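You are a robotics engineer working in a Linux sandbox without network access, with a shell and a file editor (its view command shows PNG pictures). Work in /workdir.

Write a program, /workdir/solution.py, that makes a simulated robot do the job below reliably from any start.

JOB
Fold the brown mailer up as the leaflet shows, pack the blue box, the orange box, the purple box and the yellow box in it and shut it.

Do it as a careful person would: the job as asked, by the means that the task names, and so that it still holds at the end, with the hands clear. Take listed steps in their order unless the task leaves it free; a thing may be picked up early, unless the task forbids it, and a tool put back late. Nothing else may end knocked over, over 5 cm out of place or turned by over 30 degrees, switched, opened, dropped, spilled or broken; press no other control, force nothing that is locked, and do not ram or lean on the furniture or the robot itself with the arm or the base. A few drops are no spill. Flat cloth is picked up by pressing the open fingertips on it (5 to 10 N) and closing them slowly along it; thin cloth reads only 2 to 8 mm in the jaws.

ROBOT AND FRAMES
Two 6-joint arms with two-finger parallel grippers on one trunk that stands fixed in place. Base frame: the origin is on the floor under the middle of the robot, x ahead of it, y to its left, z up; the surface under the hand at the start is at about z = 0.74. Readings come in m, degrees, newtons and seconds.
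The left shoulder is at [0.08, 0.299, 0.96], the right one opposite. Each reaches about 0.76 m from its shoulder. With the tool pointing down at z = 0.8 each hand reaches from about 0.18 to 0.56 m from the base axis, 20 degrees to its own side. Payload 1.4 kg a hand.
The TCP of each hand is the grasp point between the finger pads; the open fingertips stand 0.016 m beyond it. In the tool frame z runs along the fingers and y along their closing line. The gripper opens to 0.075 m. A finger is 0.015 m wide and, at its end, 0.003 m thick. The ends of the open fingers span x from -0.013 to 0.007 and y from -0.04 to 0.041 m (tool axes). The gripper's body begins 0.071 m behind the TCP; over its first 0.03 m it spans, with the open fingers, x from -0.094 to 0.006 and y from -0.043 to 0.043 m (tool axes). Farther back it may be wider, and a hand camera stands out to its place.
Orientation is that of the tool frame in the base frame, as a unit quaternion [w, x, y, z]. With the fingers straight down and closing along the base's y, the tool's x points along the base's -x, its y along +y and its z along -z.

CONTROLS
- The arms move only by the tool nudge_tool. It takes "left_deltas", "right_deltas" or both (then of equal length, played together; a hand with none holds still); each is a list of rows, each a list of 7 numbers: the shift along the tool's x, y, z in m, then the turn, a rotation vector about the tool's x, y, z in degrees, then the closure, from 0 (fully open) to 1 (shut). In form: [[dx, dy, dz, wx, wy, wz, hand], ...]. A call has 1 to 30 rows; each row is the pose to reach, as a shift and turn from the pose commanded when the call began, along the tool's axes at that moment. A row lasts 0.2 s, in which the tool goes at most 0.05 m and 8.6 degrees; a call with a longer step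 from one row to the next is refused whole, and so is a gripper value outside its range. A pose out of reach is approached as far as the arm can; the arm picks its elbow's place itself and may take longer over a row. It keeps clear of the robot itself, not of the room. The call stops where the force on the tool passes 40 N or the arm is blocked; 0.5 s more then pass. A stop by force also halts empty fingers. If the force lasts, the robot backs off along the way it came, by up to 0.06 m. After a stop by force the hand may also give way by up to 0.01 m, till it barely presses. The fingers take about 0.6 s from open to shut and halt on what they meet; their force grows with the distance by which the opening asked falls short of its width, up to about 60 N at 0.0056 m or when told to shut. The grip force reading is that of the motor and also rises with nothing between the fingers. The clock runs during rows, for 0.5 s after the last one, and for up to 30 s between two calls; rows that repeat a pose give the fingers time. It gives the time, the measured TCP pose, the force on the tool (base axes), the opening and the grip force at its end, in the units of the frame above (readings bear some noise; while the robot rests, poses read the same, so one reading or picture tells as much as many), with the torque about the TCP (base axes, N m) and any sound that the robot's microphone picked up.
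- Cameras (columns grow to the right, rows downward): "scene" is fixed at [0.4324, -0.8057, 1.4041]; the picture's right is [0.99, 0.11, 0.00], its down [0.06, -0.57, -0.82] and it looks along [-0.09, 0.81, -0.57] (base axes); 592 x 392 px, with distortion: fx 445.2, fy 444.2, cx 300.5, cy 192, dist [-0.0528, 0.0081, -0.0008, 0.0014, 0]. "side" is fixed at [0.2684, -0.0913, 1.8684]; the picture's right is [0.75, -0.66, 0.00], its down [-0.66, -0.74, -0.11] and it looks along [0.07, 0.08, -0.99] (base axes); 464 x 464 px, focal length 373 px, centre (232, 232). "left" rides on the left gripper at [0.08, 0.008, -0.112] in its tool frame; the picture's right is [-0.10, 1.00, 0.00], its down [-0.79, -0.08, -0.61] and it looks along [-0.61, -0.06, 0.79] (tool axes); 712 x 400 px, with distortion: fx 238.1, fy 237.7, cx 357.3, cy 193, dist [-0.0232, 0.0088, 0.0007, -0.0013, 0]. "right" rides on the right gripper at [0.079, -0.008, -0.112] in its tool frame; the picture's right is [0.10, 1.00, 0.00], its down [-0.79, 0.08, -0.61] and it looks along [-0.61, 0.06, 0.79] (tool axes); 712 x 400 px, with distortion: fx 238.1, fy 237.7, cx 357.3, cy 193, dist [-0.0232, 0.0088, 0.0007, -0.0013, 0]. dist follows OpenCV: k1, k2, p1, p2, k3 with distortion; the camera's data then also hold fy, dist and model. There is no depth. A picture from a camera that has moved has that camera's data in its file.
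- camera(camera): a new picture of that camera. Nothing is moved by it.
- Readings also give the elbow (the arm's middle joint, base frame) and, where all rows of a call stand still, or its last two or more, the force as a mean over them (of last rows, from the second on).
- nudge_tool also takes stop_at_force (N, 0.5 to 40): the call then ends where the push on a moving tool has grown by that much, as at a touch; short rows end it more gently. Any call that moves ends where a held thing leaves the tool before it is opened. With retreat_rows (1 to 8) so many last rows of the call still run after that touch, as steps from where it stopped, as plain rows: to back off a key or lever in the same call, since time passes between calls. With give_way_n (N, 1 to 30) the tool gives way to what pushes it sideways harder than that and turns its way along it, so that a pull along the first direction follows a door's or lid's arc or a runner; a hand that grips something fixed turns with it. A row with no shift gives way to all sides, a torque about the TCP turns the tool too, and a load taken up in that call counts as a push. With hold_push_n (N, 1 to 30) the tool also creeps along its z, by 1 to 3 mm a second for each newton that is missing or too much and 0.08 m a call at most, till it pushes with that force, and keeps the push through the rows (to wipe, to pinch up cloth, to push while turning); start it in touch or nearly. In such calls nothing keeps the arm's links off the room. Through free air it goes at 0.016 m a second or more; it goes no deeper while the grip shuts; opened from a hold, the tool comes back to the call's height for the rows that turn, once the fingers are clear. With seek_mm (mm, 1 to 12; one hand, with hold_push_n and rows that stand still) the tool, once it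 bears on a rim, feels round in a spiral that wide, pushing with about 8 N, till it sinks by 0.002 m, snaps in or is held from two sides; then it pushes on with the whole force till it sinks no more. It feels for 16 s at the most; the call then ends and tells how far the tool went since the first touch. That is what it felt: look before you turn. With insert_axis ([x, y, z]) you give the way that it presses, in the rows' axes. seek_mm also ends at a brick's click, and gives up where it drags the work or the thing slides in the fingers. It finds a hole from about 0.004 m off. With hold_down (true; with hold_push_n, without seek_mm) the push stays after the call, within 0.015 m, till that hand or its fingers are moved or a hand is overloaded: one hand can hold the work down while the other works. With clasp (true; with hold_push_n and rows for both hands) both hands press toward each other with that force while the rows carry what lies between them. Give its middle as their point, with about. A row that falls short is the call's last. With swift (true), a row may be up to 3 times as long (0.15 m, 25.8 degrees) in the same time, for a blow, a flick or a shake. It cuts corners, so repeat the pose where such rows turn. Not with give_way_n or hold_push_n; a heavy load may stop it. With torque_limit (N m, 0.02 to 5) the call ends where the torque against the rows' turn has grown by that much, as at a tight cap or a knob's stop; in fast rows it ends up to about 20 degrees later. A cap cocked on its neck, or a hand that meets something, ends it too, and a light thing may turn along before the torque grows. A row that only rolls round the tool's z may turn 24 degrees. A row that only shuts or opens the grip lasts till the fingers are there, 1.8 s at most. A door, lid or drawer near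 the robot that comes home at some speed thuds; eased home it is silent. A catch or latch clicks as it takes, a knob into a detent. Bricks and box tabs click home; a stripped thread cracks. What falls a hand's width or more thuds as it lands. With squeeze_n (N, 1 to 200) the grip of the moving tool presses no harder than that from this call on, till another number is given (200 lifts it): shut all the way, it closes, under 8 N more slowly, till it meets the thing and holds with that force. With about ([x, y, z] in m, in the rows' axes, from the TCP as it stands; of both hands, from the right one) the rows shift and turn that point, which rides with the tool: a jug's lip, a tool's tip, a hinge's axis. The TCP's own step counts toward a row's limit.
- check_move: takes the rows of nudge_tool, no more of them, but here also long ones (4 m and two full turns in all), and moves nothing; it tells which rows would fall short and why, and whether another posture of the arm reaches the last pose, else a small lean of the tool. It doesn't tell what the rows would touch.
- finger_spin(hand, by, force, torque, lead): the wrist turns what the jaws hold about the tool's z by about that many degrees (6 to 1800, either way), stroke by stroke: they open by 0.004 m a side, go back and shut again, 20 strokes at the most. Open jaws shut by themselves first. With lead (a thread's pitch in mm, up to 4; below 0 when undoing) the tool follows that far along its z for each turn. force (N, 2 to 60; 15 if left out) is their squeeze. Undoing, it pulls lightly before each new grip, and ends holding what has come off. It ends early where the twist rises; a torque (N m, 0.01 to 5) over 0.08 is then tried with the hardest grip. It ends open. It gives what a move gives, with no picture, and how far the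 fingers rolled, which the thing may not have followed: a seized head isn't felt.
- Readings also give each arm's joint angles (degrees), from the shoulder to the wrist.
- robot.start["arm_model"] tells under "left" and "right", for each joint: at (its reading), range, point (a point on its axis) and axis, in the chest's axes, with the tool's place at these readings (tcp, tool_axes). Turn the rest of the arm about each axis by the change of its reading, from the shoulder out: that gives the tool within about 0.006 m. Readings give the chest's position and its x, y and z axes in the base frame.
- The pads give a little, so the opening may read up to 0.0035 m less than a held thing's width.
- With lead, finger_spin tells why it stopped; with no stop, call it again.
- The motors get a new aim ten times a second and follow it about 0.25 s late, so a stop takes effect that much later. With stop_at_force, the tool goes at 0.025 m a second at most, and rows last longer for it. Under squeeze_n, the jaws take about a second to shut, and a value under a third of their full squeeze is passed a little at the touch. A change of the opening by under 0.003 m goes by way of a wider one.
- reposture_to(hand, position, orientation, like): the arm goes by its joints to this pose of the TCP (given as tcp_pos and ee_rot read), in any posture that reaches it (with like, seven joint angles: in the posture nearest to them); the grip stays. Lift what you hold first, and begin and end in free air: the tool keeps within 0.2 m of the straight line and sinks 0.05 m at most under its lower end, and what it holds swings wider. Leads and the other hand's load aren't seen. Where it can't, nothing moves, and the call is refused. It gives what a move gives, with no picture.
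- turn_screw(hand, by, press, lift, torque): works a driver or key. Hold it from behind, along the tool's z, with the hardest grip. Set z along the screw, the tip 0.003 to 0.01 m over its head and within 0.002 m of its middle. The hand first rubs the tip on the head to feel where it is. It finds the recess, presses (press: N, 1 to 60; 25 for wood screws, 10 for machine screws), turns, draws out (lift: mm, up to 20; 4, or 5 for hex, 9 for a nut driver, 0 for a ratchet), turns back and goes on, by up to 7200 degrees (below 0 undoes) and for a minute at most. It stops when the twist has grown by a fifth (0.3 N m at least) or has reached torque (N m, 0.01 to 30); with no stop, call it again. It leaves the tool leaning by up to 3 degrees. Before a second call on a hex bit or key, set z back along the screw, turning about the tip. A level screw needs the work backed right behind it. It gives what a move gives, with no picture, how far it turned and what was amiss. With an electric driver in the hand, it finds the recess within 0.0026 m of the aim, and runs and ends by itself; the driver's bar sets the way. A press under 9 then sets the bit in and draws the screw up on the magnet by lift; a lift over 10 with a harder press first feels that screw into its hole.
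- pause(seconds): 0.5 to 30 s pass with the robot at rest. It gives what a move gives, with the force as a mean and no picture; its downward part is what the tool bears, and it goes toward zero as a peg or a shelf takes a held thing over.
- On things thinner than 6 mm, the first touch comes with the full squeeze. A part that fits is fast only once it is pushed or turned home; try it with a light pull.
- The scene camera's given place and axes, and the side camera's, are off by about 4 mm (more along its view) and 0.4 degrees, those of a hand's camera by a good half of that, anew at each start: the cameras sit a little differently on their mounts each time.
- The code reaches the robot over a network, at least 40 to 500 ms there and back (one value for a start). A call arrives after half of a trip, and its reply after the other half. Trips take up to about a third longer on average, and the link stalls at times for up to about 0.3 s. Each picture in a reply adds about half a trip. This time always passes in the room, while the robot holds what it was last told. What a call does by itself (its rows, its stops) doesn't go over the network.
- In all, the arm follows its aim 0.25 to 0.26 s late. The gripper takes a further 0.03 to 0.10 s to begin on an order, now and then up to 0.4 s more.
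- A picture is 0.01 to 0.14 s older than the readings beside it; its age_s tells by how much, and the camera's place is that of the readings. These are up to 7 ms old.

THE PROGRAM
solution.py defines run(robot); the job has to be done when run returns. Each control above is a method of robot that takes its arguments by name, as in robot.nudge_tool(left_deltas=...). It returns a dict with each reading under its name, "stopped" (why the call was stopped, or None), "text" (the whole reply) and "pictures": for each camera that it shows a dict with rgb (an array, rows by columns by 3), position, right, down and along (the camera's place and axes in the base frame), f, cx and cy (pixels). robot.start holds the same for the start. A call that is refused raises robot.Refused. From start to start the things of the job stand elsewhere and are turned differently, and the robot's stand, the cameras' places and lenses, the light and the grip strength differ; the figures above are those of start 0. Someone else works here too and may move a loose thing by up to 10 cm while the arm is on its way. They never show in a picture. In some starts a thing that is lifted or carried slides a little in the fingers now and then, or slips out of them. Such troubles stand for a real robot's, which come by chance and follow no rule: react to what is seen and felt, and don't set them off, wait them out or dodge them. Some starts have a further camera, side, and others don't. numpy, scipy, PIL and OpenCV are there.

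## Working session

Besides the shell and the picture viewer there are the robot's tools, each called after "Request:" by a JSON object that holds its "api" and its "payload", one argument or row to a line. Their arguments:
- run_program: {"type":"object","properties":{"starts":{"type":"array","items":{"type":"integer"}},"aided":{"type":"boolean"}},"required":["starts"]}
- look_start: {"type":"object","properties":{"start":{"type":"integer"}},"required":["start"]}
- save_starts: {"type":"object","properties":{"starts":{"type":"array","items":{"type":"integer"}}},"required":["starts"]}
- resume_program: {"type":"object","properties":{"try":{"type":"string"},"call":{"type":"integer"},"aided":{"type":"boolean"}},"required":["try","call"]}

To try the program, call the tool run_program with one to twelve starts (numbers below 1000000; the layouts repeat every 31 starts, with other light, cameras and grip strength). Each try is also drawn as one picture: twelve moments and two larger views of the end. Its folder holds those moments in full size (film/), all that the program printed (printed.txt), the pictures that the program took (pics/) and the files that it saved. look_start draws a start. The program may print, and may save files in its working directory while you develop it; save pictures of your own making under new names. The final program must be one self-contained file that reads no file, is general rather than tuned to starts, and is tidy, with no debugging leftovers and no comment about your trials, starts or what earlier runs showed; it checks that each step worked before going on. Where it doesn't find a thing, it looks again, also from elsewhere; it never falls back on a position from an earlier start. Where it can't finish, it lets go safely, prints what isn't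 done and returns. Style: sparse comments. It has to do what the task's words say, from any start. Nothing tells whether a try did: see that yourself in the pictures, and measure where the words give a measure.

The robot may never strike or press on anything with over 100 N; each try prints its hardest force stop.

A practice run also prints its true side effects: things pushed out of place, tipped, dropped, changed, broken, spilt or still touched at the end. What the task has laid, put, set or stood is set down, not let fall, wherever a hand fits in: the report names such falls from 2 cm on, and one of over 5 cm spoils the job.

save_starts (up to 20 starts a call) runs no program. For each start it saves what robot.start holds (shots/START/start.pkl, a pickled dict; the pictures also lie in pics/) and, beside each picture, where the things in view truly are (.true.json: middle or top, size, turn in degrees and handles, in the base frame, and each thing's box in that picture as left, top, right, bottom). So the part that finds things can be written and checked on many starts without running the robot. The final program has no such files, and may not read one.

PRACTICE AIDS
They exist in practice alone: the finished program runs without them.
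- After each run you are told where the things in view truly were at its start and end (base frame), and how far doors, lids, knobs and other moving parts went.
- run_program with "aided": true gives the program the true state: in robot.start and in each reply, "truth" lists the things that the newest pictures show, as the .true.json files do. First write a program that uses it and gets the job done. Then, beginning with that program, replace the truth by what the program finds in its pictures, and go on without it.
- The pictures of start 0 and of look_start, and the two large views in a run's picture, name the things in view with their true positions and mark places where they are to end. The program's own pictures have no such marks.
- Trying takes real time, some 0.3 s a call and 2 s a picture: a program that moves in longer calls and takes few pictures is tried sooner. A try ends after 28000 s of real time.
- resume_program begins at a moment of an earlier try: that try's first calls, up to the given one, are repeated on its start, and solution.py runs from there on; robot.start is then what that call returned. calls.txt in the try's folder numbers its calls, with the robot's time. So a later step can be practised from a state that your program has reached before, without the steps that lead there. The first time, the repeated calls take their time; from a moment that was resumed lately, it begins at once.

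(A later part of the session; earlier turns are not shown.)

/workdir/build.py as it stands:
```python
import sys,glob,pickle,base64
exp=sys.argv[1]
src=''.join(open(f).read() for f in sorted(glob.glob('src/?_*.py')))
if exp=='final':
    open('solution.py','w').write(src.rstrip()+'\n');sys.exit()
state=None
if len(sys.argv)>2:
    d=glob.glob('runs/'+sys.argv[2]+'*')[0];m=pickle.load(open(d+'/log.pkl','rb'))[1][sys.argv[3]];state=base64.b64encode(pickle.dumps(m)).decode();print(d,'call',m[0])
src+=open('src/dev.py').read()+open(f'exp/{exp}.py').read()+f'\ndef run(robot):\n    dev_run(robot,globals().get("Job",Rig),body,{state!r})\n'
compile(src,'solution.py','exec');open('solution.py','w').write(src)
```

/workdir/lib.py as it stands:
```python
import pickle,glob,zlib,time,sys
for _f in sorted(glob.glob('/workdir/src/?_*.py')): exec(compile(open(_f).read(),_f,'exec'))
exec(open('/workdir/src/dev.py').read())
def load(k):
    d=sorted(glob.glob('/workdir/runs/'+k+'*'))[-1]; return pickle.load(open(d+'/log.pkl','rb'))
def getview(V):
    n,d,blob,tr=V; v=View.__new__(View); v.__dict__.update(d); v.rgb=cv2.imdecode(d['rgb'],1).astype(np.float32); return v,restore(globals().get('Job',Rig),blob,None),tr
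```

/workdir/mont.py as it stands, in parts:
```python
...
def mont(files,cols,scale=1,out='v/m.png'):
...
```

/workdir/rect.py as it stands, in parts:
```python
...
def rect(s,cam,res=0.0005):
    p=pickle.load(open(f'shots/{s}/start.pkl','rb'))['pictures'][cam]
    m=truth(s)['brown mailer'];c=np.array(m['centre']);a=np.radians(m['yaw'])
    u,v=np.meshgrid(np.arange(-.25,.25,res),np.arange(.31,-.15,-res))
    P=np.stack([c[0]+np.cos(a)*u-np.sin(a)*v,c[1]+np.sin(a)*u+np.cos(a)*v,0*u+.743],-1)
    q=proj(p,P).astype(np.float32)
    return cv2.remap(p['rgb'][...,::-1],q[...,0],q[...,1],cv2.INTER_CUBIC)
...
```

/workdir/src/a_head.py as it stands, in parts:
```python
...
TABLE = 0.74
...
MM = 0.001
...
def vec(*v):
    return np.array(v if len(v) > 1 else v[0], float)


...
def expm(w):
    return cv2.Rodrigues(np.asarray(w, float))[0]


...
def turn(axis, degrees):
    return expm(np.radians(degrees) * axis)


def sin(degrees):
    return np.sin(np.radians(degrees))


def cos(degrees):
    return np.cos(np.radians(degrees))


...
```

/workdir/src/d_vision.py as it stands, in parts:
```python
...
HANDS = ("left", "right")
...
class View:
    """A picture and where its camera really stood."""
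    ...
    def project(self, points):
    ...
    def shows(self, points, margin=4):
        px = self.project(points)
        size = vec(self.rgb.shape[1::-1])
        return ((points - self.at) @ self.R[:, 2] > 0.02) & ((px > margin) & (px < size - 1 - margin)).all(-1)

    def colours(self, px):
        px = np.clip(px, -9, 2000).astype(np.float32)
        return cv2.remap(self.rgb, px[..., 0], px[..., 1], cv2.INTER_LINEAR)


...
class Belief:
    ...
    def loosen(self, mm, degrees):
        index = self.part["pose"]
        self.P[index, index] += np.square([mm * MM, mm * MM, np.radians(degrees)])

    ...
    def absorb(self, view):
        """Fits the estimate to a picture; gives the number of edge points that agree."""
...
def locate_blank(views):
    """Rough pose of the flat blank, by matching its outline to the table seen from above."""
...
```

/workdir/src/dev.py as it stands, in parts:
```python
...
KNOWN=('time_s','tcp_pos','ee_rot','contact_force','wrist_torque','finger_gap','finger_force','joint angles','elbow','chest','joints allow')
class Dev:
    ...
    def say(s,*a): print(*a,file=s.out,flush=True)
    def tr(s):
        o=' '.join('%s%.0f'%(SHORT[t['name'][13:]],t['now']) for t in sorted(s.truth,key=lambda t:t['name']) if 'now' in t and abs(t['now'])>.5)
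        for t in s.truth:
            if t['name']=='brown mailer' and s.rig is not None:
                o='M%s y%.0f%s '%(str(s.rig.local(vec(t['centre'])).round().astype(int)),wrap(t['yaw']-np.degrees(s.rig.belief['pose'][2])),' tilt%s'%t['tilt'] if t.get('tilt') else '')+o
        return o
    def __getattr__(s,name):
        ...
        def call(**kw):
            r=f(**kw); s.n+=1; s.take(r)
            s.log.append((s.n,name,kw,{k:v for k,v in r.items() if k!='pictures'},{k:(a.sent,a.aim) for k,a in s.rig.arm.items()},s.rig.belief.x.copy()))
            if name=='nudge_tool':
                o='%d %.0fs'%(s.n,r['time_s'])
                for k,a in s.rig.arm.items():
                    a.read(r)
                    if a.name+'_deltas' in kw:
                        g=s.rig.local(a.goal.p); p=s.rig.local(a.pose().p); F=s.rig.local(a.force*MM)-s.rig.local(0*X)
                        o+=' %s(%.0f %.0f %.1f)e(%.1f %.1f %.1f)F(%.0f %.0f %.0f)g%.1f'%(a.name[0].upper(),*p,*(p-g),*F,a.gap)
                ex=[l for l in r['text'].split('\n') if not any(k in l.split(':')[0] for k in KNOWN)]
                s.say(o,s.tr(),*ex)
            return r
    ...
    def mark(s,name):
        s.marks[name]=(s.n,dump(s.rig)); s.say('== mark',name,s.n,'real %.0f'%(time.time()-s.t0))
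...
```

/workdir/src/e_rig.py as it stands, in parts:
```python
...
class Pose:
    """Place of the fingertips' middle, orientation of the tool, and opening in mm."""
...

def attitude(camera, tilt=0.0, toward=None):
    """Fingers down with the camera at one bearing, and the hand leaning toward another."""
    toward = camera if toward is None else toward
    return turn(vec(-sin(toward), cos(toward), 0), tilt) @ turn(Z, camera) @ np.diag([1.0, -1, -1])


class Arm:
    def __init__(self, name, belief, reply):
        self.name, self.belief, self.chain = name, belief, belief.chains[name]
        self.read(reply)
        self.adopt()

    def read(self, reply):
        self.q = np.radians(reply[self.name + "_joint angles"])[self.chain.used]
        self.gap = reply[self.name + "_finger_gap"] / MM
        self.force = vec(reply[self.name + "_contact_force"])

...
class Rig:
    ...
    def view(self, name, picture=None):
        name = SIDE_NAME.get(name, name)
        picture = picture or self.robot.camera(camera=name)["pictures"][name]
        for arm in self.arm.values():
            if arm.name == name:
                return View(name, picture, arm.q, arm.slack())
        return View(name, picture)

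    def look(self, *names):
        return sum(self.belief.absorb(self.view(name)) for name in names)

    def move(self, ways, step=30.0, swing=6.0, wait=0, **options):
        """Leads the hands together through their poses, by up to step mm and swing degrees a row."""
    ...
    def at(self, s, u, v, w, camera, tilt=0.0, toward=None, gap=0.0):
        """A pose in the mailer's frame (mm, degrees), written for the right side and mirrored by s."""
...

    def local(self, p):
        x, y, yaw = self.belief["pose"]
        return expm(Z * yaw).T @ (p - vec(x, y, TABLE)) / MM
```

View /workdir/start0/pics/000_scene.png

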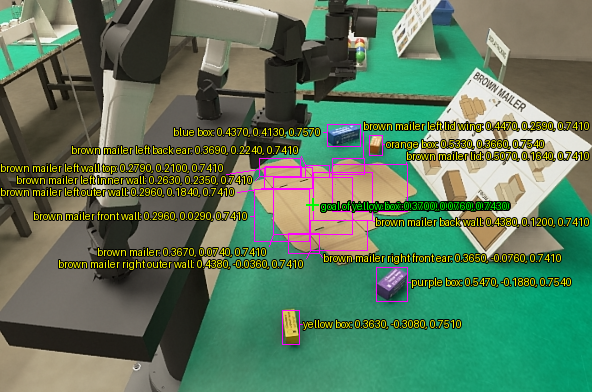

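View /workdir/runs/006_start16/film.png

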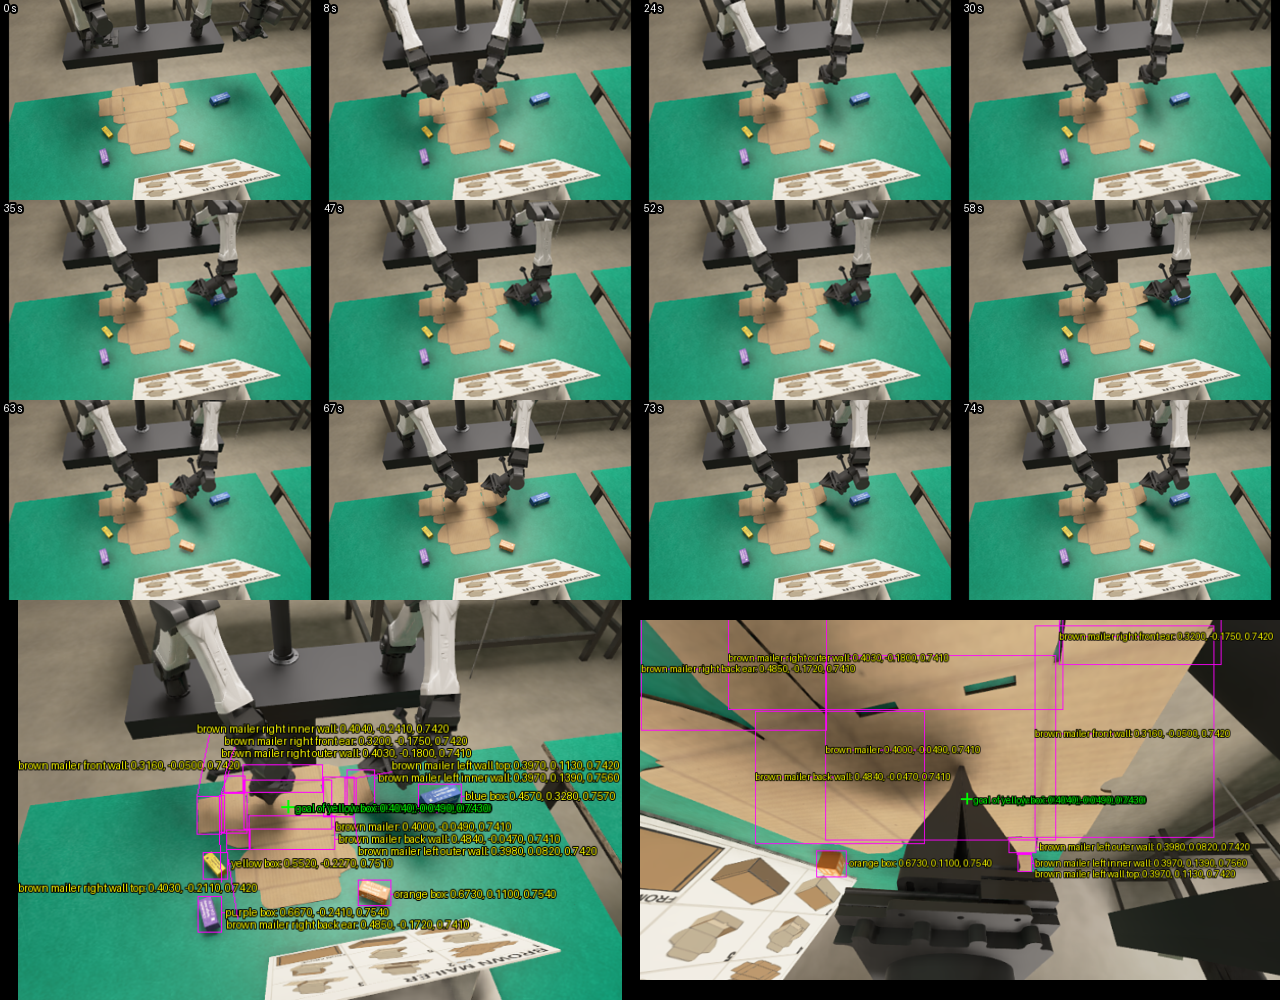

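```bash
cd /workdir && cat exp/e3.py exp/e5.py; cat runs/006_start16/dev.txt | cut -c1-200; cat shots/16/pics/000_scene.true.json | python3 -c "
import json,sys
for t in json.load(sys.stdin): print(t)" | cut -c1-420
```

```text
def calib(r):
    B=r.belief
    V=[r.view(n,p) for n,p in r.robot.start['pictures'].items()]
    B.x[:3]=locate_blank([v for v in V if v.name in r.fixed])[0]
    for v in V: B.absorb(v)
    for a in [(130,-20,120,-80,10,0),(110,20,70,0,25),(110,30,80,45,25,0),(90,0,50,-70,45,0),(130,20,60,-45,30)]:
        r.move({s:[r.at(s,*a)] for s in(-1,1)}); D.say(r.look(-1),r.look(1))
    D.say([np.degrees(B[h,'zero']) for h in HANDS],[B[h,'mount']*1000 for h in HANDS])
    D.mark('calib')
def body(r):
    calib(r)
    r.move({-1:[r.at(-1,200,-60,60,-90,20,0,20)],1:[r.at(1,40,0,25,-20,20)]})
    for w in (10,6,3,0,-4,-8,-14): r.move({1:[r.at(1,40,0,w,-20,20)]},step=3)
    D.mark('hold')
    f=lambda u,w,t=50,g=20: r.at(-1,u-g/2*cos(t),0,w+g/2*sin(t),-90,t,0,g)
    r.move({-1:[f(235,25)]}); r.look(-1)
    for w in (8,4,0,-4): r.move({-1:[f(235,w)]},step=3)
    r.view(-1)
    for u in (228,222,216,210,204,198): r.move({-1:[f(u,-4)]},step=3)
    r.view(-1)
    for w in (0,4,8,14,20,30): r.move({-1:[f(198,w)]},step=3)
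    r.view(-1); r.view('scene'); D.mark('lifted')
    for a in (30,45,60,75,90): r.move({-1:[f(103+85*cos(a),85*sin(a))]},step=6)
    r.view(-1); r.view('scene')
    r.move({-1:[f(190,85)]},step=10); r.move({-1:[f(190,85)]},wait=10); r.view(-1); r.view('scene')
def body(r):
    r.move({1:[r.at(1,40,0,25,-20,20),r.at(1,85,20,25,0,30),r.at(1,85,20,6,0,30)]},step=15);r.move({1:[r.at(1,85,20,-20,0,30)]},step=5)
    f=lambda v,w,t=55,g=0,u=60: r.at(-1,u,v,w,-125,t,-35,g)
    r.move({-1:[r.at(-1,150,-110,60,-90,30,-30),f(-130,20),f(-130,-18),f(-100,-18)]},step=15)
    arc=lambda a,R: f(-56.5-R*cos(a),1.5+R*sin(a))
    for a in (-10,0,10,20,30,40): r.move({-1:[arc(a,38)]},step=4)
    r.view(-1)
    for top in (60,90,120,150,170):
        r.move({-1:[arc(a,36) for a in range(top-60,top+1,15)]},step=8)
        if top in (150,): r.view(-1)
        r.move({-1:[arc(a,36) for a in range(top-15,top-31,-15)]},step=8)
        r.move({-1:[arc(a,36) for a in range(top-45,max(top-106,-1),-15)]},step=8)
    r.view(-1)
    r.robot.pause(seconds=10); r.view(1)
   pic#0 scene M[400 -49   1] y-89 
   pic#1 right M[400 -49   1] y-89 
   pic#2 left M[400 -49   1] y-89 
   pic#3 side M[400 -49   1] y-89 
1 4s L(-129 -21 120.4)e(1.1 -0.6 0.4)F(-3 -4 -0)g0.0 R(129 -20 119.1)e(-1.3 -0.4 -0.9)F(1 -4 0)g0.0 M[1 1 1] y0 
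   pic#4 left M[1 1 1] y0 
   pic#5 right M[-3 -2  1] y0 
204 203
4 8s L(-111 20 71.6)e(-0.5 -0.3 1.6)F(-0 -2 2)g0.0 R(110 20 69.9)e(-0.3 0.2 -0.1)F(-1 -1 2)g0.0 M[-2 -2  1] y0 
   pic#6 left M[-2 -2  1] y0 
   pic#7 right M[-4 -4  1] y0 
183 187
7 12s L(-110 29 78.0)e(-0.4 -1.2 -2.0)F(1 3 -1)g0.0 R(110 29 78.2)e(-0.4 -0.6 -1.8)F(-1 4 -0)g0.0 M[-4 -4  1] y0 
   pic#8 left M[-4 -4  1] y0 
   pic#9 right M[-4 -4  1] y0 
166 172
10 17s L(-91 -0 49.4)e(-0.9 -0.4 -0.6)F(2 3 0)g0.0 R(89 1 50.0)e(-0.7 0.5 -0.0)F(-0 3 -1)g0.0 M[-4 -4  1] y0 
   pic#10 left M[-4 -4  1] y0 
   pic#11 right M[-4 -4  1] y0 
171 169
13 21s L(-131 20 59.3)e(-0.8 -0.5 -0.7)F(2 3 -1)g0.0 R(131 19 57.7)e(0.7 -1.1 -2.3)F(0 3 -0)g0.0 M[-4 -3  1] y0 
   pic#12 left M[-4 -3  1] y0 
   pic#13 right M[-3 -3  1] y0 
193 194
[array([ 0. , -0.5,  1. , -1.9, -0.7,  2.3]), array([-2.1,  0. ,  0.5, -0.3, -2.4,  1. ])] [array([-1.7, -0.7, -2.6,  0.7, -0.2,  0. ]), array([-0.2,  0.9, -0.5,  0.7, -0.4, -0.4])]
== mark calib 15 real 35
16 24s L(-199 -60 61.8)e(0.6 -0.1 1.8)F(1 -1 1)g20.0 R(41 -1 25.3)e(1.0 -0.9 0.3)F(3 -3 -0)g0.0 M[-3 -3  1] y0 
17 26s R(40 -1 9.4)e(-0.3 -0.6 -0.6)F(-0 1 1)g0.0 M[-3 -3  1] y0 
18 27s R(40 -0 6.1)e(-0.3 -0.4 0.1)F(1 1 0)g0.0 M[-3 -3  1] y0 
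19 28s R(40 -1 3.1)e(-0.2 -0.7 0.1)F(1 -0 2)g0.0 M[-3 -3  1] y0 
20 30s R(40 -1 2.5)e(-0.2 -0.6 2.5)F(0 -1 4)g0.0 M[-3 -3  1] y0 
21 31s R(40 -1 2.5)e(-0.2 -0.6 6.5)F(2 -2 6)g0.0 M[-3 -3  1] y0 
22 32s R(40 -0 2.5)e(-0.4 -0.2 10.5)F(2 -1 9)g0.0 M[-3 -3  1] y0 
23 33s R(40 -1 1.9)e(-0.3 -0.6 15.9)F(2 -3 13)g0.0 M[-3 -3  1] y0 
== mark hold 23 real 51
24 35s L(-229 -1 34.3)e(-0.4 -1.0 1.7)F(1 -4 1)g20.0 M[-3 -3  1] y0 
   pic#14 left M[-3 -3  1] y0 
26 38s L(-229 -2 15.8)e(-0.7 -1.6 0.1)F(1 -2 2)g20.0 M[-4 -3  1] y0 
27 39s L(-229 0 11.6)e(-0.5 0.2 -0.0)F(0 -4 2)g20.0 M[-4 -3  1] y0 
28 40s L(-230 2 8.9)e(-1.7 2.1 1.2)F(-2 1 1)g20.0 M[-4 -3  1] y0 
29 41s L(-229 2 8.4)e(-0.3 1.6 4.7)F(-0 -2 4)g20.0 M[-4 -3  1] y0 
   pic#15 left M[-4 -3  1] y0 
31 43s L(-228 3 8.8)e(-6.8 2.7 5.1)F(-5 2 2)g20.0 M[-4 -3  1] y0 
32 44s L(-221 4 8.7)e(-5.6 3.6 5.0)F(-4 3 2)g20.0 M[-4 -3  1] y0 
33 46s L(-215 5 8.6)e(-5.6 4.8 4.9)F(-5 2 2)g20.0 M[-4 -3  1] y0 
34 47s L(-211 6 8.9)e(-7.4 6.3 5.3)F(-7 4 2)g20.0 M[-4 -3  1] y0 
35 48s L(-210 6 8.8)e(-12.5 6.1 5.2)F(-9 3 4)g20.0 M[-4 -3  1] y0 
36 49s L(-209 6 8.7)e(-17.9 6.1 5.0)F(-11 2 5)g20.3 M[-4 -3  1] y0 
   pic#16 left M[-4 -3  1] y0 
38 51s L(-210 6 8.7)e(-18.1 5.9 1.1)F(-10 2 4)g20.3 M[-4 -3  1] y0 
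39 52s L(-210 6 8.8)e(-18.1 6.0 -2.9)F(-9 3 2)g20.3 M[-4 -3  1] y0 
40 53s L(-210 6 9.1)e(-18.1 6.4 -6.5)F(-8 4 -0)g20.3 M[-4 -3  1] y0 
41 54s L(-209 6 11.5)e(-17.8 5.6 -10.1)F(-8 3 -1)g20.5 M[-4 -3  1] y0 li1 lo1 lt1
42 56s L(-209 6 17.1)e(-17.2 5.8 -10.5)F(-7 3 -1)g20.5 M[-4 -3  1] y0 li3 lo1 lt3
43 58s L(-208 6 27.0)e(-15.9 5.8 -10.6)F(-6 1 -1)g20.3 M[-4 -3  1] y0 li6 lo3 lt6
   pic#17 left M[-4 -3  1] y0 li6 lo3 lt6
   pic#18 scene M[-4 -3  1] y0 li6 lo3 lt6
== mark lifted 45 real 101
46 60s L(-196 6 43.4)e(-25.6 5.9 -6.8)F(-10 3 2)g20.3 M[-4 -3  1] y0 li25 lt14
47 62s L(-165 6 64.1)e(-8.0 5.7 -3.6)F(-3 2 -0)g20.0 M[-4 -3  1] y0 li69 lt13
48 63s L(-142 3 76.2)e(-2.5 2.6 -5.1)F(0 -0 -3)g20.0 M[-4 -3  1] y0 li34 lt-1
49 65s L(-120 1 86.7)e(-1.2 0.9 -3.1)F(1 3 -2)g20.0 M[-4 -3  1] y0 li34 lt-1
50 66s L(-98 -1 91.3)e(-1.1 -0.8 -1.4)F(-1 -1 -0)g20.0 M[-4 -3  1] y0 li34 lt-1
   pic#19 left M[-4 -3  1] y0 li34 lt-1
   pic#20 scene M[-4 -3  1] y0 li34 lt-1
53 70s L(-184 -0 93.0)e(-0.7 -0.1 0.3)F(1 -3 -0)g20.0 M[-4 -3  1] y0 li34 lt-1
54 73s L(-184 -0 93.0)e(-0.7 -0.1 0.3)F(1 -2 -0)g20.0 M[-4 -3  1] y0 li34 lt-1 left_mean force: [-2.61, -0.98, 0.04] right_mean force: [-3.06, -2.35, 13.38]
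   pic#21 left M[-4 -3  1] y0 li34 lt-1
   pic#22 scene M[-4 -3  1] y0 li34 lt-1
== mark end 56 real 128
time_s
things
```

```bash
cd /workdir && cat > exp/e6.py <<'E'
def body(r):
    f=lambda u,w,t=45: r.at(-1,u,0,w,-90,t,0,0)
    arc=lambda a,R=38: f(165-1+R*cos(a),2+R*sin(a),max(10,min(55,120-a)))
    def mv(p,**k):
        if not r.move({-1:p},**k): raise Failed
    mv([f(240,60),f(230,15,55),arc(25,50)],step=15)
    for top in (80,100,120,140,160,175):
        mv([arc(a) for a in np.linspace(max(30,top-70),top,5)],step=10)
        mv([arc(a) for a in np.linspace(top-10,top-20,2)],step=10)
        mv([arc(a) for a in np.linspace(top-35,max(25,top-90),4)],step=10)
    r.view(-1)
    for k in range(4):
        r.robot.pause(seconds=30); D.say(D.tr())
E
python3 build.py e6 006 end
```

```text
runs/006_start16 call 56
```

Request:
{"api": "resume_program", "payload": {
  "try": "006_start16",
  "call": 56,
  "aided": true
}}

```text
start 16: the program ran to its end; ended at 242 s after 24 calls; force stops 0; side effects: sm box is still touched; sm box left inner is still touched; picture: runs/010_start16/film.png
truly, at the start (base frame, m): brown mailer middle [0.4, -0.049, 0.741], turned -89.0 degrees; blue box middle [0.457, 0.328, 0.757], turned 102.0 degrees; brown mailer inside top [0.404, -0.049, 0.743], turned -89.0 degrees; orange box middle [0.673, 0.11, 0.754], turned -122.0 degrees; purple box middle [0.667, -0.241, 0.754], turned -167.0 degrees; yellow box middle [0.552, -0.227, 0.751], turned 33.0 degrees; brown mailer right front ear middle [0.32, -0.175, 0.741], turned to -0.0 degrees (shut 90.0, open 0.0); brown mailer right outer wall middle [0.402, -0.18, 0.741], turned to 0.0 degrees (shut 90.0, open 0.0); brown mailer right wall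 top middle [0.403, -0.211, 0.741], turned to 0.0 degrees (shut 90.0, open 0.0); brown mailer front wall middle [0.316, -0.05, 0.741], turned to -0.0 degrees (shut 90.0, open 0.0); brown mailer right inner wall middle [0.403, -0.241, 0.741], turned to 0.0 degrees (shut 90.0, open 0.0); brown mailer right back ear middle [0.485, -0.172, 0.741], turned to 0.0 degrees (shut 90.0, open 0.0); brown mailer back wall middle [0.484, -0.047, 0.741], turned to -0.0 degrees (shut 90.0, open 0.0); brown mailer left front ear middle [0.315, 0.074, 0.741], turned to -0.0 degrees (shut 90.0, open 0.0); brown mailer left outer wall middle [0.398, 0.082, 0.741], turned to -0.0 degrees (shut 90.0, open 0.0); brown mailer right lid wing middle [0.57, -0.158, 0.741], turned to 0.0 degrees (shut 90.0, open 0.0)
truly, at the end (base frame, m): brown mailer middle [0.401, -0.048, 0.741], turned -89.0 degrees; blue box middle [0.457, 0.328, 0.757], turned 102.0 degrees; brown mailer inside top [0.405, -0.048, 0.743], turned -89.0 degrees; orange box middle [0.673, 0.11, 0.754], turned -122.0 degrees; purple box middle [0.667, -0.241, 0.754], turned -167.0 degrees; yellow box middle [0.552, -0.227, 0.751], turned 33.0 degrees; brown mailer left inner wall middle [0.398, 0.118, 0.769], turned to 86.5 degrees (shut 90.0, open 0.0); brown mailer left wall top middle [0.398, 0.114, 0.742], turned to 1.4 degrees (shut 90.0, open 0.0); brown mailer left outer wall middle [0.399, 0.083, 0.742], turned to 0.3 degrees (shut 90.0, open 0.0); brown mailer right outer wall middle [0.404, -0.179, 0.742], turned to 0.0 degrees (shut 90.0, open 0.0); brown mailer front wall middle [0.318, -0.05, 0.742], turned to 0.0 degrees (shut 90.0, open 0.0); brown mailer back wall middle [0.486, -0.047, 0.741], turned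 to 0.0 degrees (shut 90.0, open 0.0); brown mailer left front ear middle [0.316, 0.075, 0.742], turned to 0.0 degrees (shut 90.0, open 0.0); brown mailer left back ear middle [0.482, 0.078, 0.742], turned to 0.0 degrees (shut 90.0, open 0.0); brown mailer right front ear middle [0.321, -0.174, 0.742], turned to 0.0 degrees (shut 90.0, open 0.0); brown mailer right back ear middle [0.486, -0.171, 0.742], turned to 0.0 degrees (shut 90.0, open 0.0)
truly, parts that move: brown mailer right front ear turns from 90 (shut) to 0 (open) degrees: -0 at the start, -0 to -0 on the way, 0 at the end; brown mailer right outer wall turns from 90 (shut) to 0 (open) degrees: 0 at the start, 0 to 0 on the way, 0 at the end; brown mailer right wall top turns from 90 (shut) to 0 (open) degrees: 0 at the start, 0 to 0 on the way, -0 at the end; brown mailer front wall turns from 90 (shut) to 0 (open) degrees: -0 at the start, -0 to -0 on the way, 0 at the end; brown mailer right inner wall turns from 90 (shut) to 0 (open) degrees: 0 at the start, 0 to 0 on the way, -0 at the end; brown mailer right back ear turns from 90 (shut) to 0 (open) degrees: 0 at the start, 0 to 0 on the way, 0 at the end; brown mailer back wall turns from 90 (shut) to 0 (open) degrees: -0 at the start, -0 to -0 on the way, 0 at the end; brown mailer left front ear turns from 90 (shut) to 0 (open) degrees: -0 at the start, -0 to -0 on the way, 0 at the end
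```

```bash
cd /workdir && cat > lg <<'E'
#!/bin/bash
d=$(ls -d runs/${1}* | tail -1); cut -c1-${2:-190} $d/dev.txt
E
chmod +x lg; ./lg 0
```

```text
57 76s L(-209 -3 20.8)e(0.2 -3.2 -2.3)F(-0 3 -2)g0.0 M[-4 -3  1] y0 li34 lt-1
58 79s L(-177 -2 34.1)e(-6.8 -1.9 -5.3)F(-2 -2 0)g0.0 M[-4 -3  1] y0 li55 lo8 lt6
59 80s L(-186 -0 31.2)e(-2.8 -0.0 -3.7)F(1 -4 1)g0.0 M[-4 -3  1] y0 li43 lo6 lt4
60 82s L(-200 0 17.0)e(-1.7 0.4 -1.0)F(1 -3 2)g0.0 M[-4 -3  1] y0 li35 lo1 lt1
61 85s L(-169 -2 36.3)e(-11.9 -1.7 -3.2)F(-4 -3 0)g0.0 M[-4 -3  1] y0 li69 lo8 lt10
62 86s L(-175 -2 35.4)e(-4.8 -2.2 -4.0)F(-1 -0 0)g0.0 M[-4 -3  1] y0 li54 lo10 lt7
63 88s L(-199 -0 18.4)e(-0.1 -0.2 0.3)F(2 -3 1)g0.0 M[-4 -3  1] y0 li35 lo1 lt1
64 91s L(-160 -0 34.8)e(-15.0 -0.5 -0.1)F(-5 -3 1)g0.0 M[-4 -3  1] y0 li87 lo7 lt12
65 93s L(-168 -1 34.5)e(-10.1 -1.2 -4.9)F(1 6 -2)g0.0 M[-4 -3  1] y0 li75 lo6 lt8
66 96s L(-197 0 21.5)e(-0.0 0.3 0.5)F(1 -2 2)g0.0 M[-4 -3  1] y0 li42 lo1 lt1
67 99s L(-145 0 27.9)e(-10.4 0.3 1.5)F(-5 -2 2)g0.0 M[-4 -3  1] y0 li121 lo2 lt10
68 100s L(-154 -2 31.5)e(-9.3 -2.3 -3.4)F(-1 1 -0)g0.0 M[-4 -3  1] y0 li107 lt7
69 103s L(-190 -0 31.1)e(-1.5 -0.4 -0.0)F(1 -2 0)g0.0 M[-4 -3  1] y0 li61 lo1 lt1
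70 107s L(-135 -0 18.1)e(-7.0 -0.1 3.1)F(-4 -3 3)g0.0 M[-4 -3  1] y0 li145 lt8
71 108s L(-141 -1 24.4)e(-6.3 -0.7 -2.0)F(0 -0 -1)g0.0 M[-4 -3  1] y0 li134 lt7
72 111s L(-177 -1 36.9)e(-0.2 -0.5 -0.8)F(-0 -0 1)g0.0 M[-4 -3  1] y0 li75 lo1 lt1
73 115s L(-132 1 10.8)e(-5.4 0.6 5.5)F(-3 -3 4)g0.0 M[-4 -3  1] y0 li155 lt12
74 116s L(-134 1 16.5)e(-4.2 0.7 -1.6)F(0 1 -1)g0.0 M[-4 -3  1] y0 li150 lt7
75 118s L(-168 -0 39.7)e(-0.5 -0.2 -0.1)F(-0 -1 2)g0.0 M[-4 -3  1] y0 li89 lt2
   pic#0 left M[-4 -3  1] y0 li89 lt2
M[-4 -2  1] y0 li87 lt2
M[-5 -2  1] y0 li87 lt2
M[-5 -2  1] y0 li86 lt2
M[-5 -2  1] y0 li86 lt1
== mark end 80 real 205
```

```bash
cd /workdir && cat mont.py rect.py && cat > t_top.py <<'E'
from lib import *
from mont import mont
import json
ims=[]
for s in range(31):
    st=pickle.load(open(f'shots/{s}/start.pkl','rb')); v=View('scene',st['pictures']['scene'])
    c=.005; y,x=np.meshgrid(np.arange(.6,-.6,-c),np.arange(1.0,.05,-c)); g=np.stack([x,y,0*x+TABLE],-1)
    im=(v.colours(v.project(g))*v.shows(g)[...,None]).astype(np.uint8)[...,::-1].copy()
    for xx in (.168,.45): cv2.line(im,(100,int((1-xx)/c)),(140,int((1-xx)/c)),(0,0,255),1)
    cv2.putText(im,str(s)+('s' if 'side' in st['pictures'] else ''),(3,14),0,.5,(0,255,255),1); ims.append(im)
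mont(ims,7,1,'v/a.png')
E
python3 t_top.py
```

```text
import sys,cv2,numpy as np
def mont(files,cols,scale=1,out='v/m.png'):
    ims=[cv2.imread(f) if isinstance(f,str) else f for f in files]
    ims=[cv2.resize(i,None,fx=scale,fy=scale,interpolation=cv2.INTER_AREA if scale<1 else cv2.INTER_CUBIC) for i in ims]
    h=max(i.shape[0] for i in ims);w=max(i.shape[1] for i in ims)
    rows=(len(ims)+cols-1)//cols
    M=np.zeros((rows*h,cols*w,3),np.uint8)
    for k,i in enumerate(ims):
        M[k//cols*h:k//cols*h+i.shape[0],k%cols*w:k%cols*w+i.shape[1]]=i
        if isinstance(files[k],str): cv2.putText(M,files[k][-32:],(k%cols*w+3,k//cols*h+12),0,0.4,(0,255,255),1)
    cv2.imwrite(out,M)
if __name__=='__main__':
    mont(sys.argv[4:],int(sys.argv[1]),float(sys.argv[2]),sys.argv[3])
import json,cv2,numpy as np,glob,pickle
def proj(p,P):
    d=np.asarray(P)-np.array(p['position']);z=d@np.array(p['along']);x=d@np.array(p['right'])/z;y=d@np.array(p['down'])/z
    if 'dist' in p:
        k1,k2,p1,p2,k3=p['dist'];r=x*x+y*y;g=1+k1*r+k2*r*r+k3*r**3
        x,y=x*g+2*p1*x*y+p2*(r+2*x*x),y*g+p1*(r+2*y*y)+2*p2*x*y
    return np.stack([p['cx']+p['f']*x,p['cy']+p.get('fy',p['f'])*y],-1)
def truth(s):
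    T={}
    for f in glob.glob(f'shots/{s}/pics/*.true.json'):
        for t in json.load(open(f))['things']: T[t['name']]=t
    return T
def rect(s,cam,res=0.0005):
    p=pickle.load(open(f'shots/{s}/start.pkl','rb'))['pictures'][cam]
    m=truth(s)['brown mailer'];c=np.array(m['centre']);a=np.radians(m['yaw'])
    u,v=np.meshgrid(np.arange(-.25,.25,res),np.arange(.31,-.15,-res))
    P=np.stack([c[0]+np.cos(a)*u-np.sin(a)*v,c[1]+np.sin(a)*u+np.cos(a)*v,0*u+.743],-1)
    q=proj(p,P).astype(np.float32)
    return cv2.remap(p['rgb'][...,::-1],q[...,0],q[...,1],cv2.INTER_CUBIC)
if __name__=='__main__':
    from mont import mont
    mont([rect(7,'side'),rect(2,'side')],2,1,'v/a.png')
    im=cv2.imread('shots/5/pics/000_side.png')
    im=cv2.imread('shots/25/pics/000_scene.png')
    cv2.imwrite('v/b.png',cv2.resize(im[0:260,360:592],None,fx=5,fy=5,interpolation=cv2.INTER_CUBIC))
```

View /workdir/v/a.png

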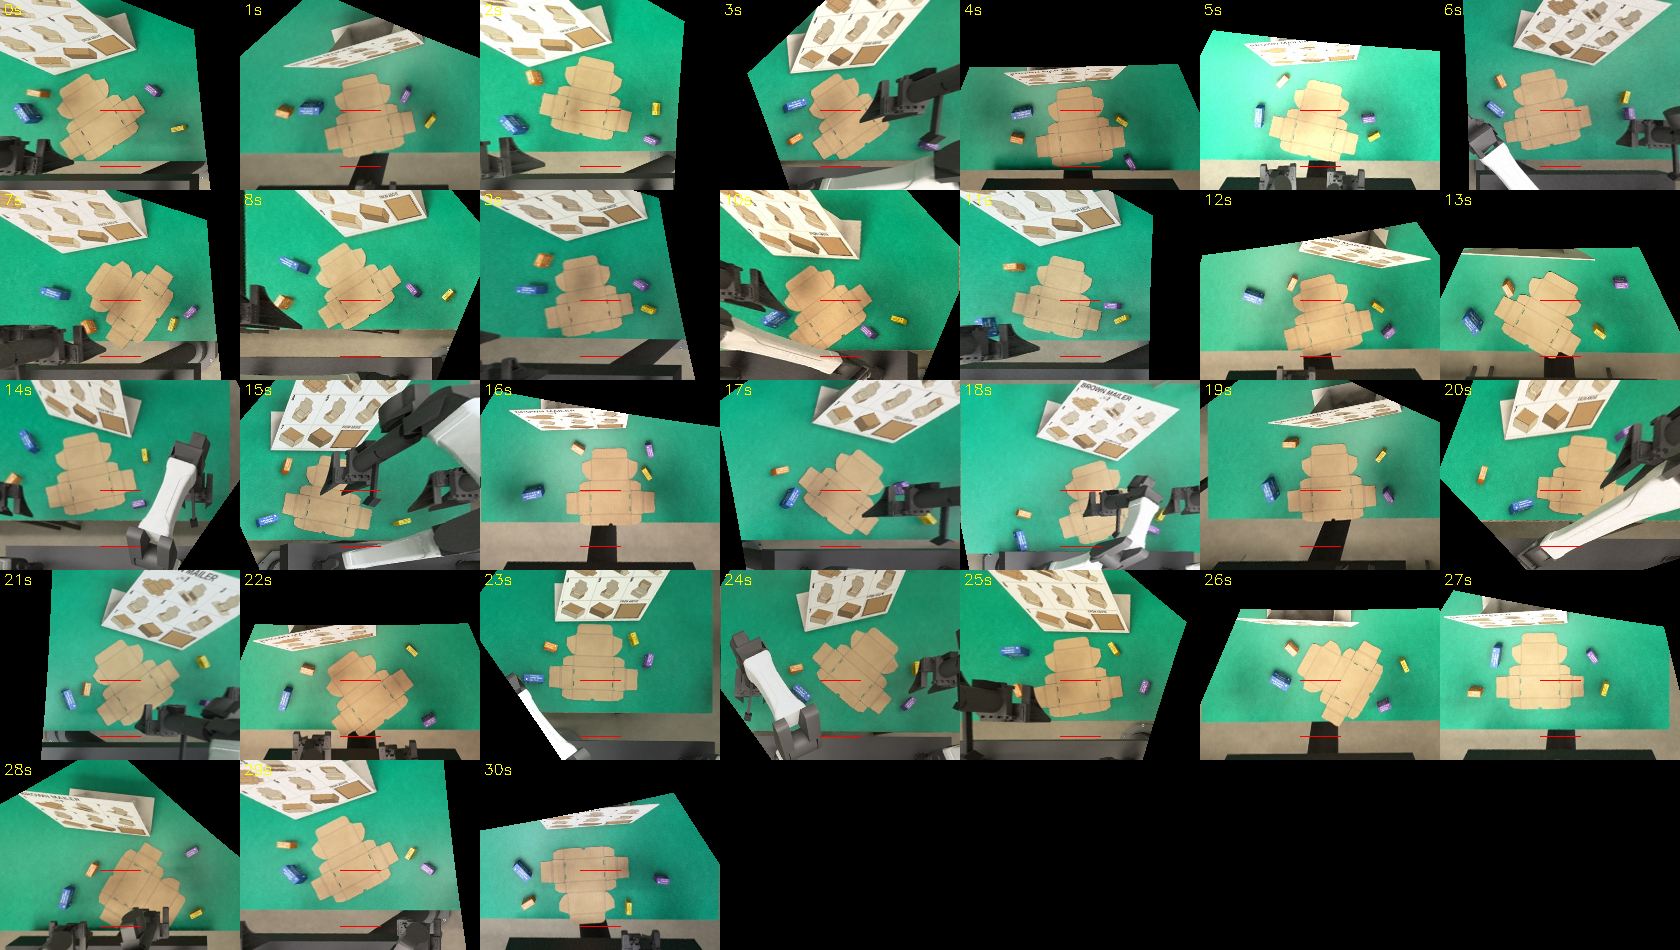

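```bash
cd /workdir && cat > exp/e7.py <<'E'
def body(r):
    f=lambda u,w,t=0,g=0: r.at(-1,u,0,w,-90,t,0,g)
    def mv(p,**k):
        if not r.move({-1:p},**k): raise Failed
    mv([f(200,45,30),f(200,75,10),f(170,75,5,40)],step=15)
    mv([f(168,30,5,40)],step=15); mv([f(168,30,5,0)],wait=3)
    g=lambda o,a,gap=0: f(103+55*cos(o)+7*cos((a+o)/2-40)+29*cos(a),1.5+55*sin(o)+7*sin((a+o)/2-40)+29*sin(a),90-a,gap)
    for o,a in ((20,80),(40,70),(55,55),(70,45),(85,35),(95,25)): mv([g(o,a)],step=8)
    r.view(1)
    mv([g(70,45),g(40,60),g(30,70)],step=8); mv([g(30,70,60)],wait=3); mv([f(150,130,10,60)],wait=10)
    r.view(-1)
E
python3 build.py e7 010 end
```

```text
runs/010_start16 call 80
```

Request:
{"api": "resume_program", "payload": {
  "try": "010_start16",
  "call": 80,
  "aided": true
}}

```text
start 16: the program ran to its end; ended at 265 s after 14 calls; force stops 0; side effects: sm box is still touched; picture: runs/011_start16/film.png
truly, at the start (base frame, m): brown mailer middle [0.4, -0.049, 0.741], turned -89.0 degrees; blue box middle [0.457, 0.328, 0.757], turned 102.0 degrees; brown mailer inside top [0.404, -0.049, 0.743], turned -89.0 degrees; orange box middle [0.673, 0.11, 0.754], turned -122.0 degrees; purple box middle [0.667, -0.241, 0.754], turned -167.0 degrees; yellow box middle [0.552, -0.227, 0.751], turned 33.0 degrees; brown mailer right front ear middle [0.32, -0.175, 0.741], turned to -0.0 degrees (shut 90.0, open 0.0); brown mailer right outer wall middle [0.402, -0.18, 0.741], turned to 0.0 degrees (shut 90.0, open 0.0); brown mailer right wall top middle [0.403, -0.211, 0.741], turned to 0.0 degrees (shut 90.0, open 0.0); brown mailer front wall middle [0.316, -0.05, 0.741], turned to -0.0 degrees (shut 90.0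, open 0.0); brown mailer right inner wall middle [0.403, -0.241, 0.741], turned to 0.0 degrees (shut 90.0, open 0.0); brown mailer right back ear middle [0.485, -0.172, 0.741], turned to 0.0 degrees (shut 90.0, open 0.0); brown mailer back wall middle [0.484, -0.047, 0.741], turned to -0.0 degrees (shut 90.0, open 0.0); brown mailer left front ear middle [0.315, 0.074, 0.741], turned to -0.0 degrees (shut 90.0, open 0.0); brown mailer left outer wall middle [0.398, 0.082, 0.741], turned to -0.0 degrees (shut 90.0, open 0.0); brown mailer right lid wing middle [0.57, -0.158, 0.741], turned to 0.0 degrees (shut 90.0, open 0.0)
truly, at the end (base frame, m): brown mailer middle [0.403, -0.047, 0.741], turned -89.0 degrees; blue box middle [0.457, 0.328, 0.757], turned 102.0 degrees; brown mailer inside top [0.407, -0.047, 0.743], turned -89.0 degrees; orange box middle [0.673, 0.11, 0.754], turned -122.0 degrees; purple box middle [0.667, -0.241, 0.754], turned -167.0 degrees; yellow box middle [0.552, -0.227, 0.751], turned 33.0 degrees; brown mailer left inner wall middle [0.401, 0.122, 0.801], turned to 8.1 degrees (shut 90.0, open 0.0); brown mailer right outer wall middle [0.404, -0.178, 0.742], turned to 0.0 degrees (shut 90.0, open 0.0); brown mailer front wall middle [0.319, -0.048, 0.742], turned to 0.0 degrees (shut 90.0, open 0.0); brown mailer back wall middle [0.487, -0.046, 0.742], turned to 0.1 degrees (shut 90.0, open 0.0); brown mailer left wall top middle [0.401, 0.102, 0.778], turned to 1.4 degrees (shut 90.0, open 0.0); brown mailer right front ear middle [0.321, -0.172, 0.742], turned to 0.0 degrees (shut 90.0, open 0.0); brown mailer right back ear middle [0.487, -0.171, 0.742], turned to 0.0 degrees (shut 90.0, open 0.0); brown mailer right wall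 top middle [0.404, -0.209, 0.742], turned to -0.0 degrees (shut 90.0, open 0.0); brown mailer left outer wall middle [0.401, 0.078, 0.759], turned to 38.9 degrees (shut 90.0, open 0.0); brown mailer right inner wall middle [0.405, -0.239, 0.742], turned to -0.0 degrees (shut 90.0, open 0.0)
truly, parts that move: brown mailer right front ear turns from 90 (shut) to 0 (open) degrees: -0 at the start, -0 to -0 on the way, 0 at the end; brown mailer right outer wall turns from 90 (shut) to 0 (open) degrees: 0 at the start, 0 to 0 on the way, 0 at the end; brown mailer right wall top turns from 90 (shut) to 0 (open) degrees: 0 at the start, 0 to 0 on the way, -0 at the end; brown mailer front wall turns from 90 (shut) to 0 (open) degrees: -0 at the start, -0 to -0 on the way, 0 at the end; brown mailer right inner wall turns from 90 (shut) to 0 (open) degrees: 0 at the start, 0 to 0 on the way, -0 at the end; brown mailer right back ear turns from 90 (shut) to 0 (open) degrees: 0 at the start, 0 to 0 on the way, 0 at the end; brown mailer back wall turns from 90 (shut) to 0 (open) degrees: -0 at the start, -0 to 0.1 on the way, 0.1 at the end; brown mailer left front ear turns from 90 (shut) to 0 (open) degrees: -0 at the start, -0 to -0 on the way, 0 at the end
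```

```bash
cd /workdir && ./lg 0; tail -3 runs/010*/calls.txt | cut -c1-200
```

```text
81 245s L(-171 -1 75.6)e(-1.0 -1.2 0.6)F(-2 -5 0)g40.2 M[-5 -2  1] y0 li84 lt1
82 246s L(-169 -1 30.0)e(-1.2 -0.7 -0.0)F(-1 -0 2)g40.2 M[-5 -2  1] y0 li84 lt1
83 248s L(-169 -2 28.9)e(-0.8 -1.6 -1.1)F(0 0 2)g2.2 M[-5 -2  1] y0 li84 lt1 left_mean force: [1.01, 0.09, 1.17] right_mean force: [-3.25, -2.33, 12.79]
84 249s L(-169 0 42.2)e(-2.7 0.0 -7.9)F(2 3 -2)g1.9 M[-5 -1  1] y0 li67 lo13 lt1
85 251s L(-168 0 56.1)e(-6.0 0.3 -9.8)F(1 6 -3)g1.9 M[-5 -1  1] y0 li45 lo28
86 252s L(-169 0 60.8)e(-11.2 0.5 -11.3)F(-1 2 -2)g2.2 M[-6 -1  1] y0 li24 lo36 lt-1
87 253s L(-163 -0 69.0)e(-14.3 -0.1 -6.8)F(-3 -1 2)g2.2 M[-6 -1  1] y0 lo50 lt-2
88 254s L(-146 1 76.4)e(-7.6 0.9 1.1)F(-3 -1 3)g2.2 M[-6 -1  1] y0 li-36 lo74 lt-2
89 256s L(-136 1 74.5)e(-4.9 1.1 3.5)F(-1 -3 4)g2.2 M[-6  0  1] y0 li-58 lo87 lt-3
   pic#0 right M[-6  0  1] y0 li-58 lo86 lt-3
91 259s L(-167 1 61.6)e(0.6 1.1 4.2)F(-1 -3 2)g1.9 M[-6  0  1] y0 li33 lo34 lt2
92 261s L(-167 1 60.1)e(0.5 0.7 2.6)F(-0 0 1)g60.2 M[-6  0  1] y0 li8 lo34 lt1 left_mean force: [-0.62, 0.52, 0.57] right_mean force: [-3.18, -2.05, 12.54]
93 264s L(-150 -1 126.0)e(-0.4 -1.5 -4.0)F(-1 1 -1)g60.2 M[-6  0  1] y0 li8 lo39 lt1 left_mean force: [-0.2, 0.53, -1.55] right_mean force: [-2.95, -2.02, 12.48]
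   pic#1 left M[-6  0  1] y0 li8 lo39 lt1
== mark end 94 real 34
78 180.3 s pause
79 211.1 s pause
80 241.8 s pause
```

```bash
cd /workdir && python3 - <<'E'
s=open('src/e_rig.py').read()
a=s.index('def attitude'); b=s.index('class Arm')
s=s[:a]+'''def attitude(camera, lean=0.0, tilt=0.0):
    """Fingers down, the camera at a bearing; the hand leans toward it and tilts to the left of it."""
    return turn(Z, camera) @ turn(X, -tilt) @ turn(Y, lean) @ np.diag([1.0, -1, -1])


'''+s[b:]
a=s.index('    def at('); b=s.index('    def local')
s=s[:a]+'''    def at(self, s, u, v, w, camera, lean=0.0, tilt=0.0, gap=0.0, finger=0):
        """A pose in the mailer's frame (mm, degrees), written for the right side and mirrored by s.

        With finger 1 the point is the tip of the finger that a positive tilt lowers, with -1 the other's."""
        x, y, yaw = self.belief["pose"]
        frame = expm(Z * yaw)
        R = frame @ attitude(90 + s * (camera - 90), lean, s * tilt)
        p = frame @ vec(s * u, v, w) + R[:, 1] * s * finger * gap / 2
        return Pose(vec(x, y, TABLE) + p * MM, R, gap)

'''+s[b:]
open('src/e_rig.py','w').write(s)
s=open('src/dev.py').read()
s=s.replace("'M%s y%.0f%s '","'M%s y%.1f%s '")
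s=s.replace("if not any(k in l.split(':')[0] for k in KNOWN)]","if not any(k in l.split(':')[0] for k in KNOWN+('mean force',))]")
open('src/dev.py','w').write(s)
s=open('build.py').read()
s=s.replace("open('src/dev.py').read()+","open('src/dev.py').read()+open('exp/common.py').read()+")
open('build.py','w').write(s)
E
cat > exp/common.py <<'E'
def mv(s,*p,**k):
    if not D.rig.move({s:list(p)},**k): raise Failed
def mv2(f,**k):
    if not D.rig.move({s:f(s) for s in(-1,1)},**k): raise Failed
def calib(r):
    B=r.belief
    V=[r.view(n,p) for n,p in r.robot.start['pictures'].items()]
    B.x[:3]=locate_blank([v for v in V if v.name in r.fixed])[0]
    for v in V: B.absorb(v)
    for a in [(130,-20,120,-80,0,10),(110,20,70,0,25),(110,30,80,45,18,-18),(90,0,50,-80,10,42),(130,20,60,-45,30)]:
        r.move({s:[r.at(s,*a)] for s in(-1,1)}); D.say(r.look(-1),r.look(1))
    D.say([np.degrees(B[h,'zero']) for h in HANDS],[B[h,'mount']*1000 for h in HANDS])
    D.mark('calib')
E
cat > exp/e8.py <<'E'
def body(r):
    calib(r); B=r.belief
    mv(-1,r.at(-1,230,0,110,-45,10))
    h=lambda w: r.at(1,20,20,w,0,15,0,75)
    mv(1,h(40),h(8)); mv(1,h(-6),step=5)
    B.x[:3]=(.36,0,-np.pi/2)
    mv(1,h(-6),step=8); mv(1,h(40),step=10)
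    B.loosen(10,4); r.look('scene',1,-1); D.say(B['pose']*1000); D.mark('placed')
    h=lambda w: r.at(1,40,0,w,0,35,0,75)
    mv(1,h(30),h(8)); mv(1,h(-25),step=6)
    f=lambda u,a,dw=0: r.at(-1,u,56.5+176*cos(a),1.5+176*sin(a)+dw,-90,15,40,75,1)
    mv(-1,r.at(-1,160,150,70,-90,15,40,75,1),f(100,0,25)); r.look(-1)
    mv(-1,f(100,0,-5),step=5); mv(-1,f(84,0,-3),step=3); mv(-1,f(76,0,-2),step=3); r.view(-1)
    for a in (3,6,10,15,20,30,45,60,75,90): mv(-1,f(76,a),step=8)
    r.view(-1); r.view('scene'); D.mark('up')
    for k in range(2): r.robot.pause(seconds=10); D.say(D.tr())
    mv(-1,f(76,75),f(76,60),f(76,50),f(110,50),step=8,wait=5)
E
python3 build.py e8
```

```text
(no output)
```

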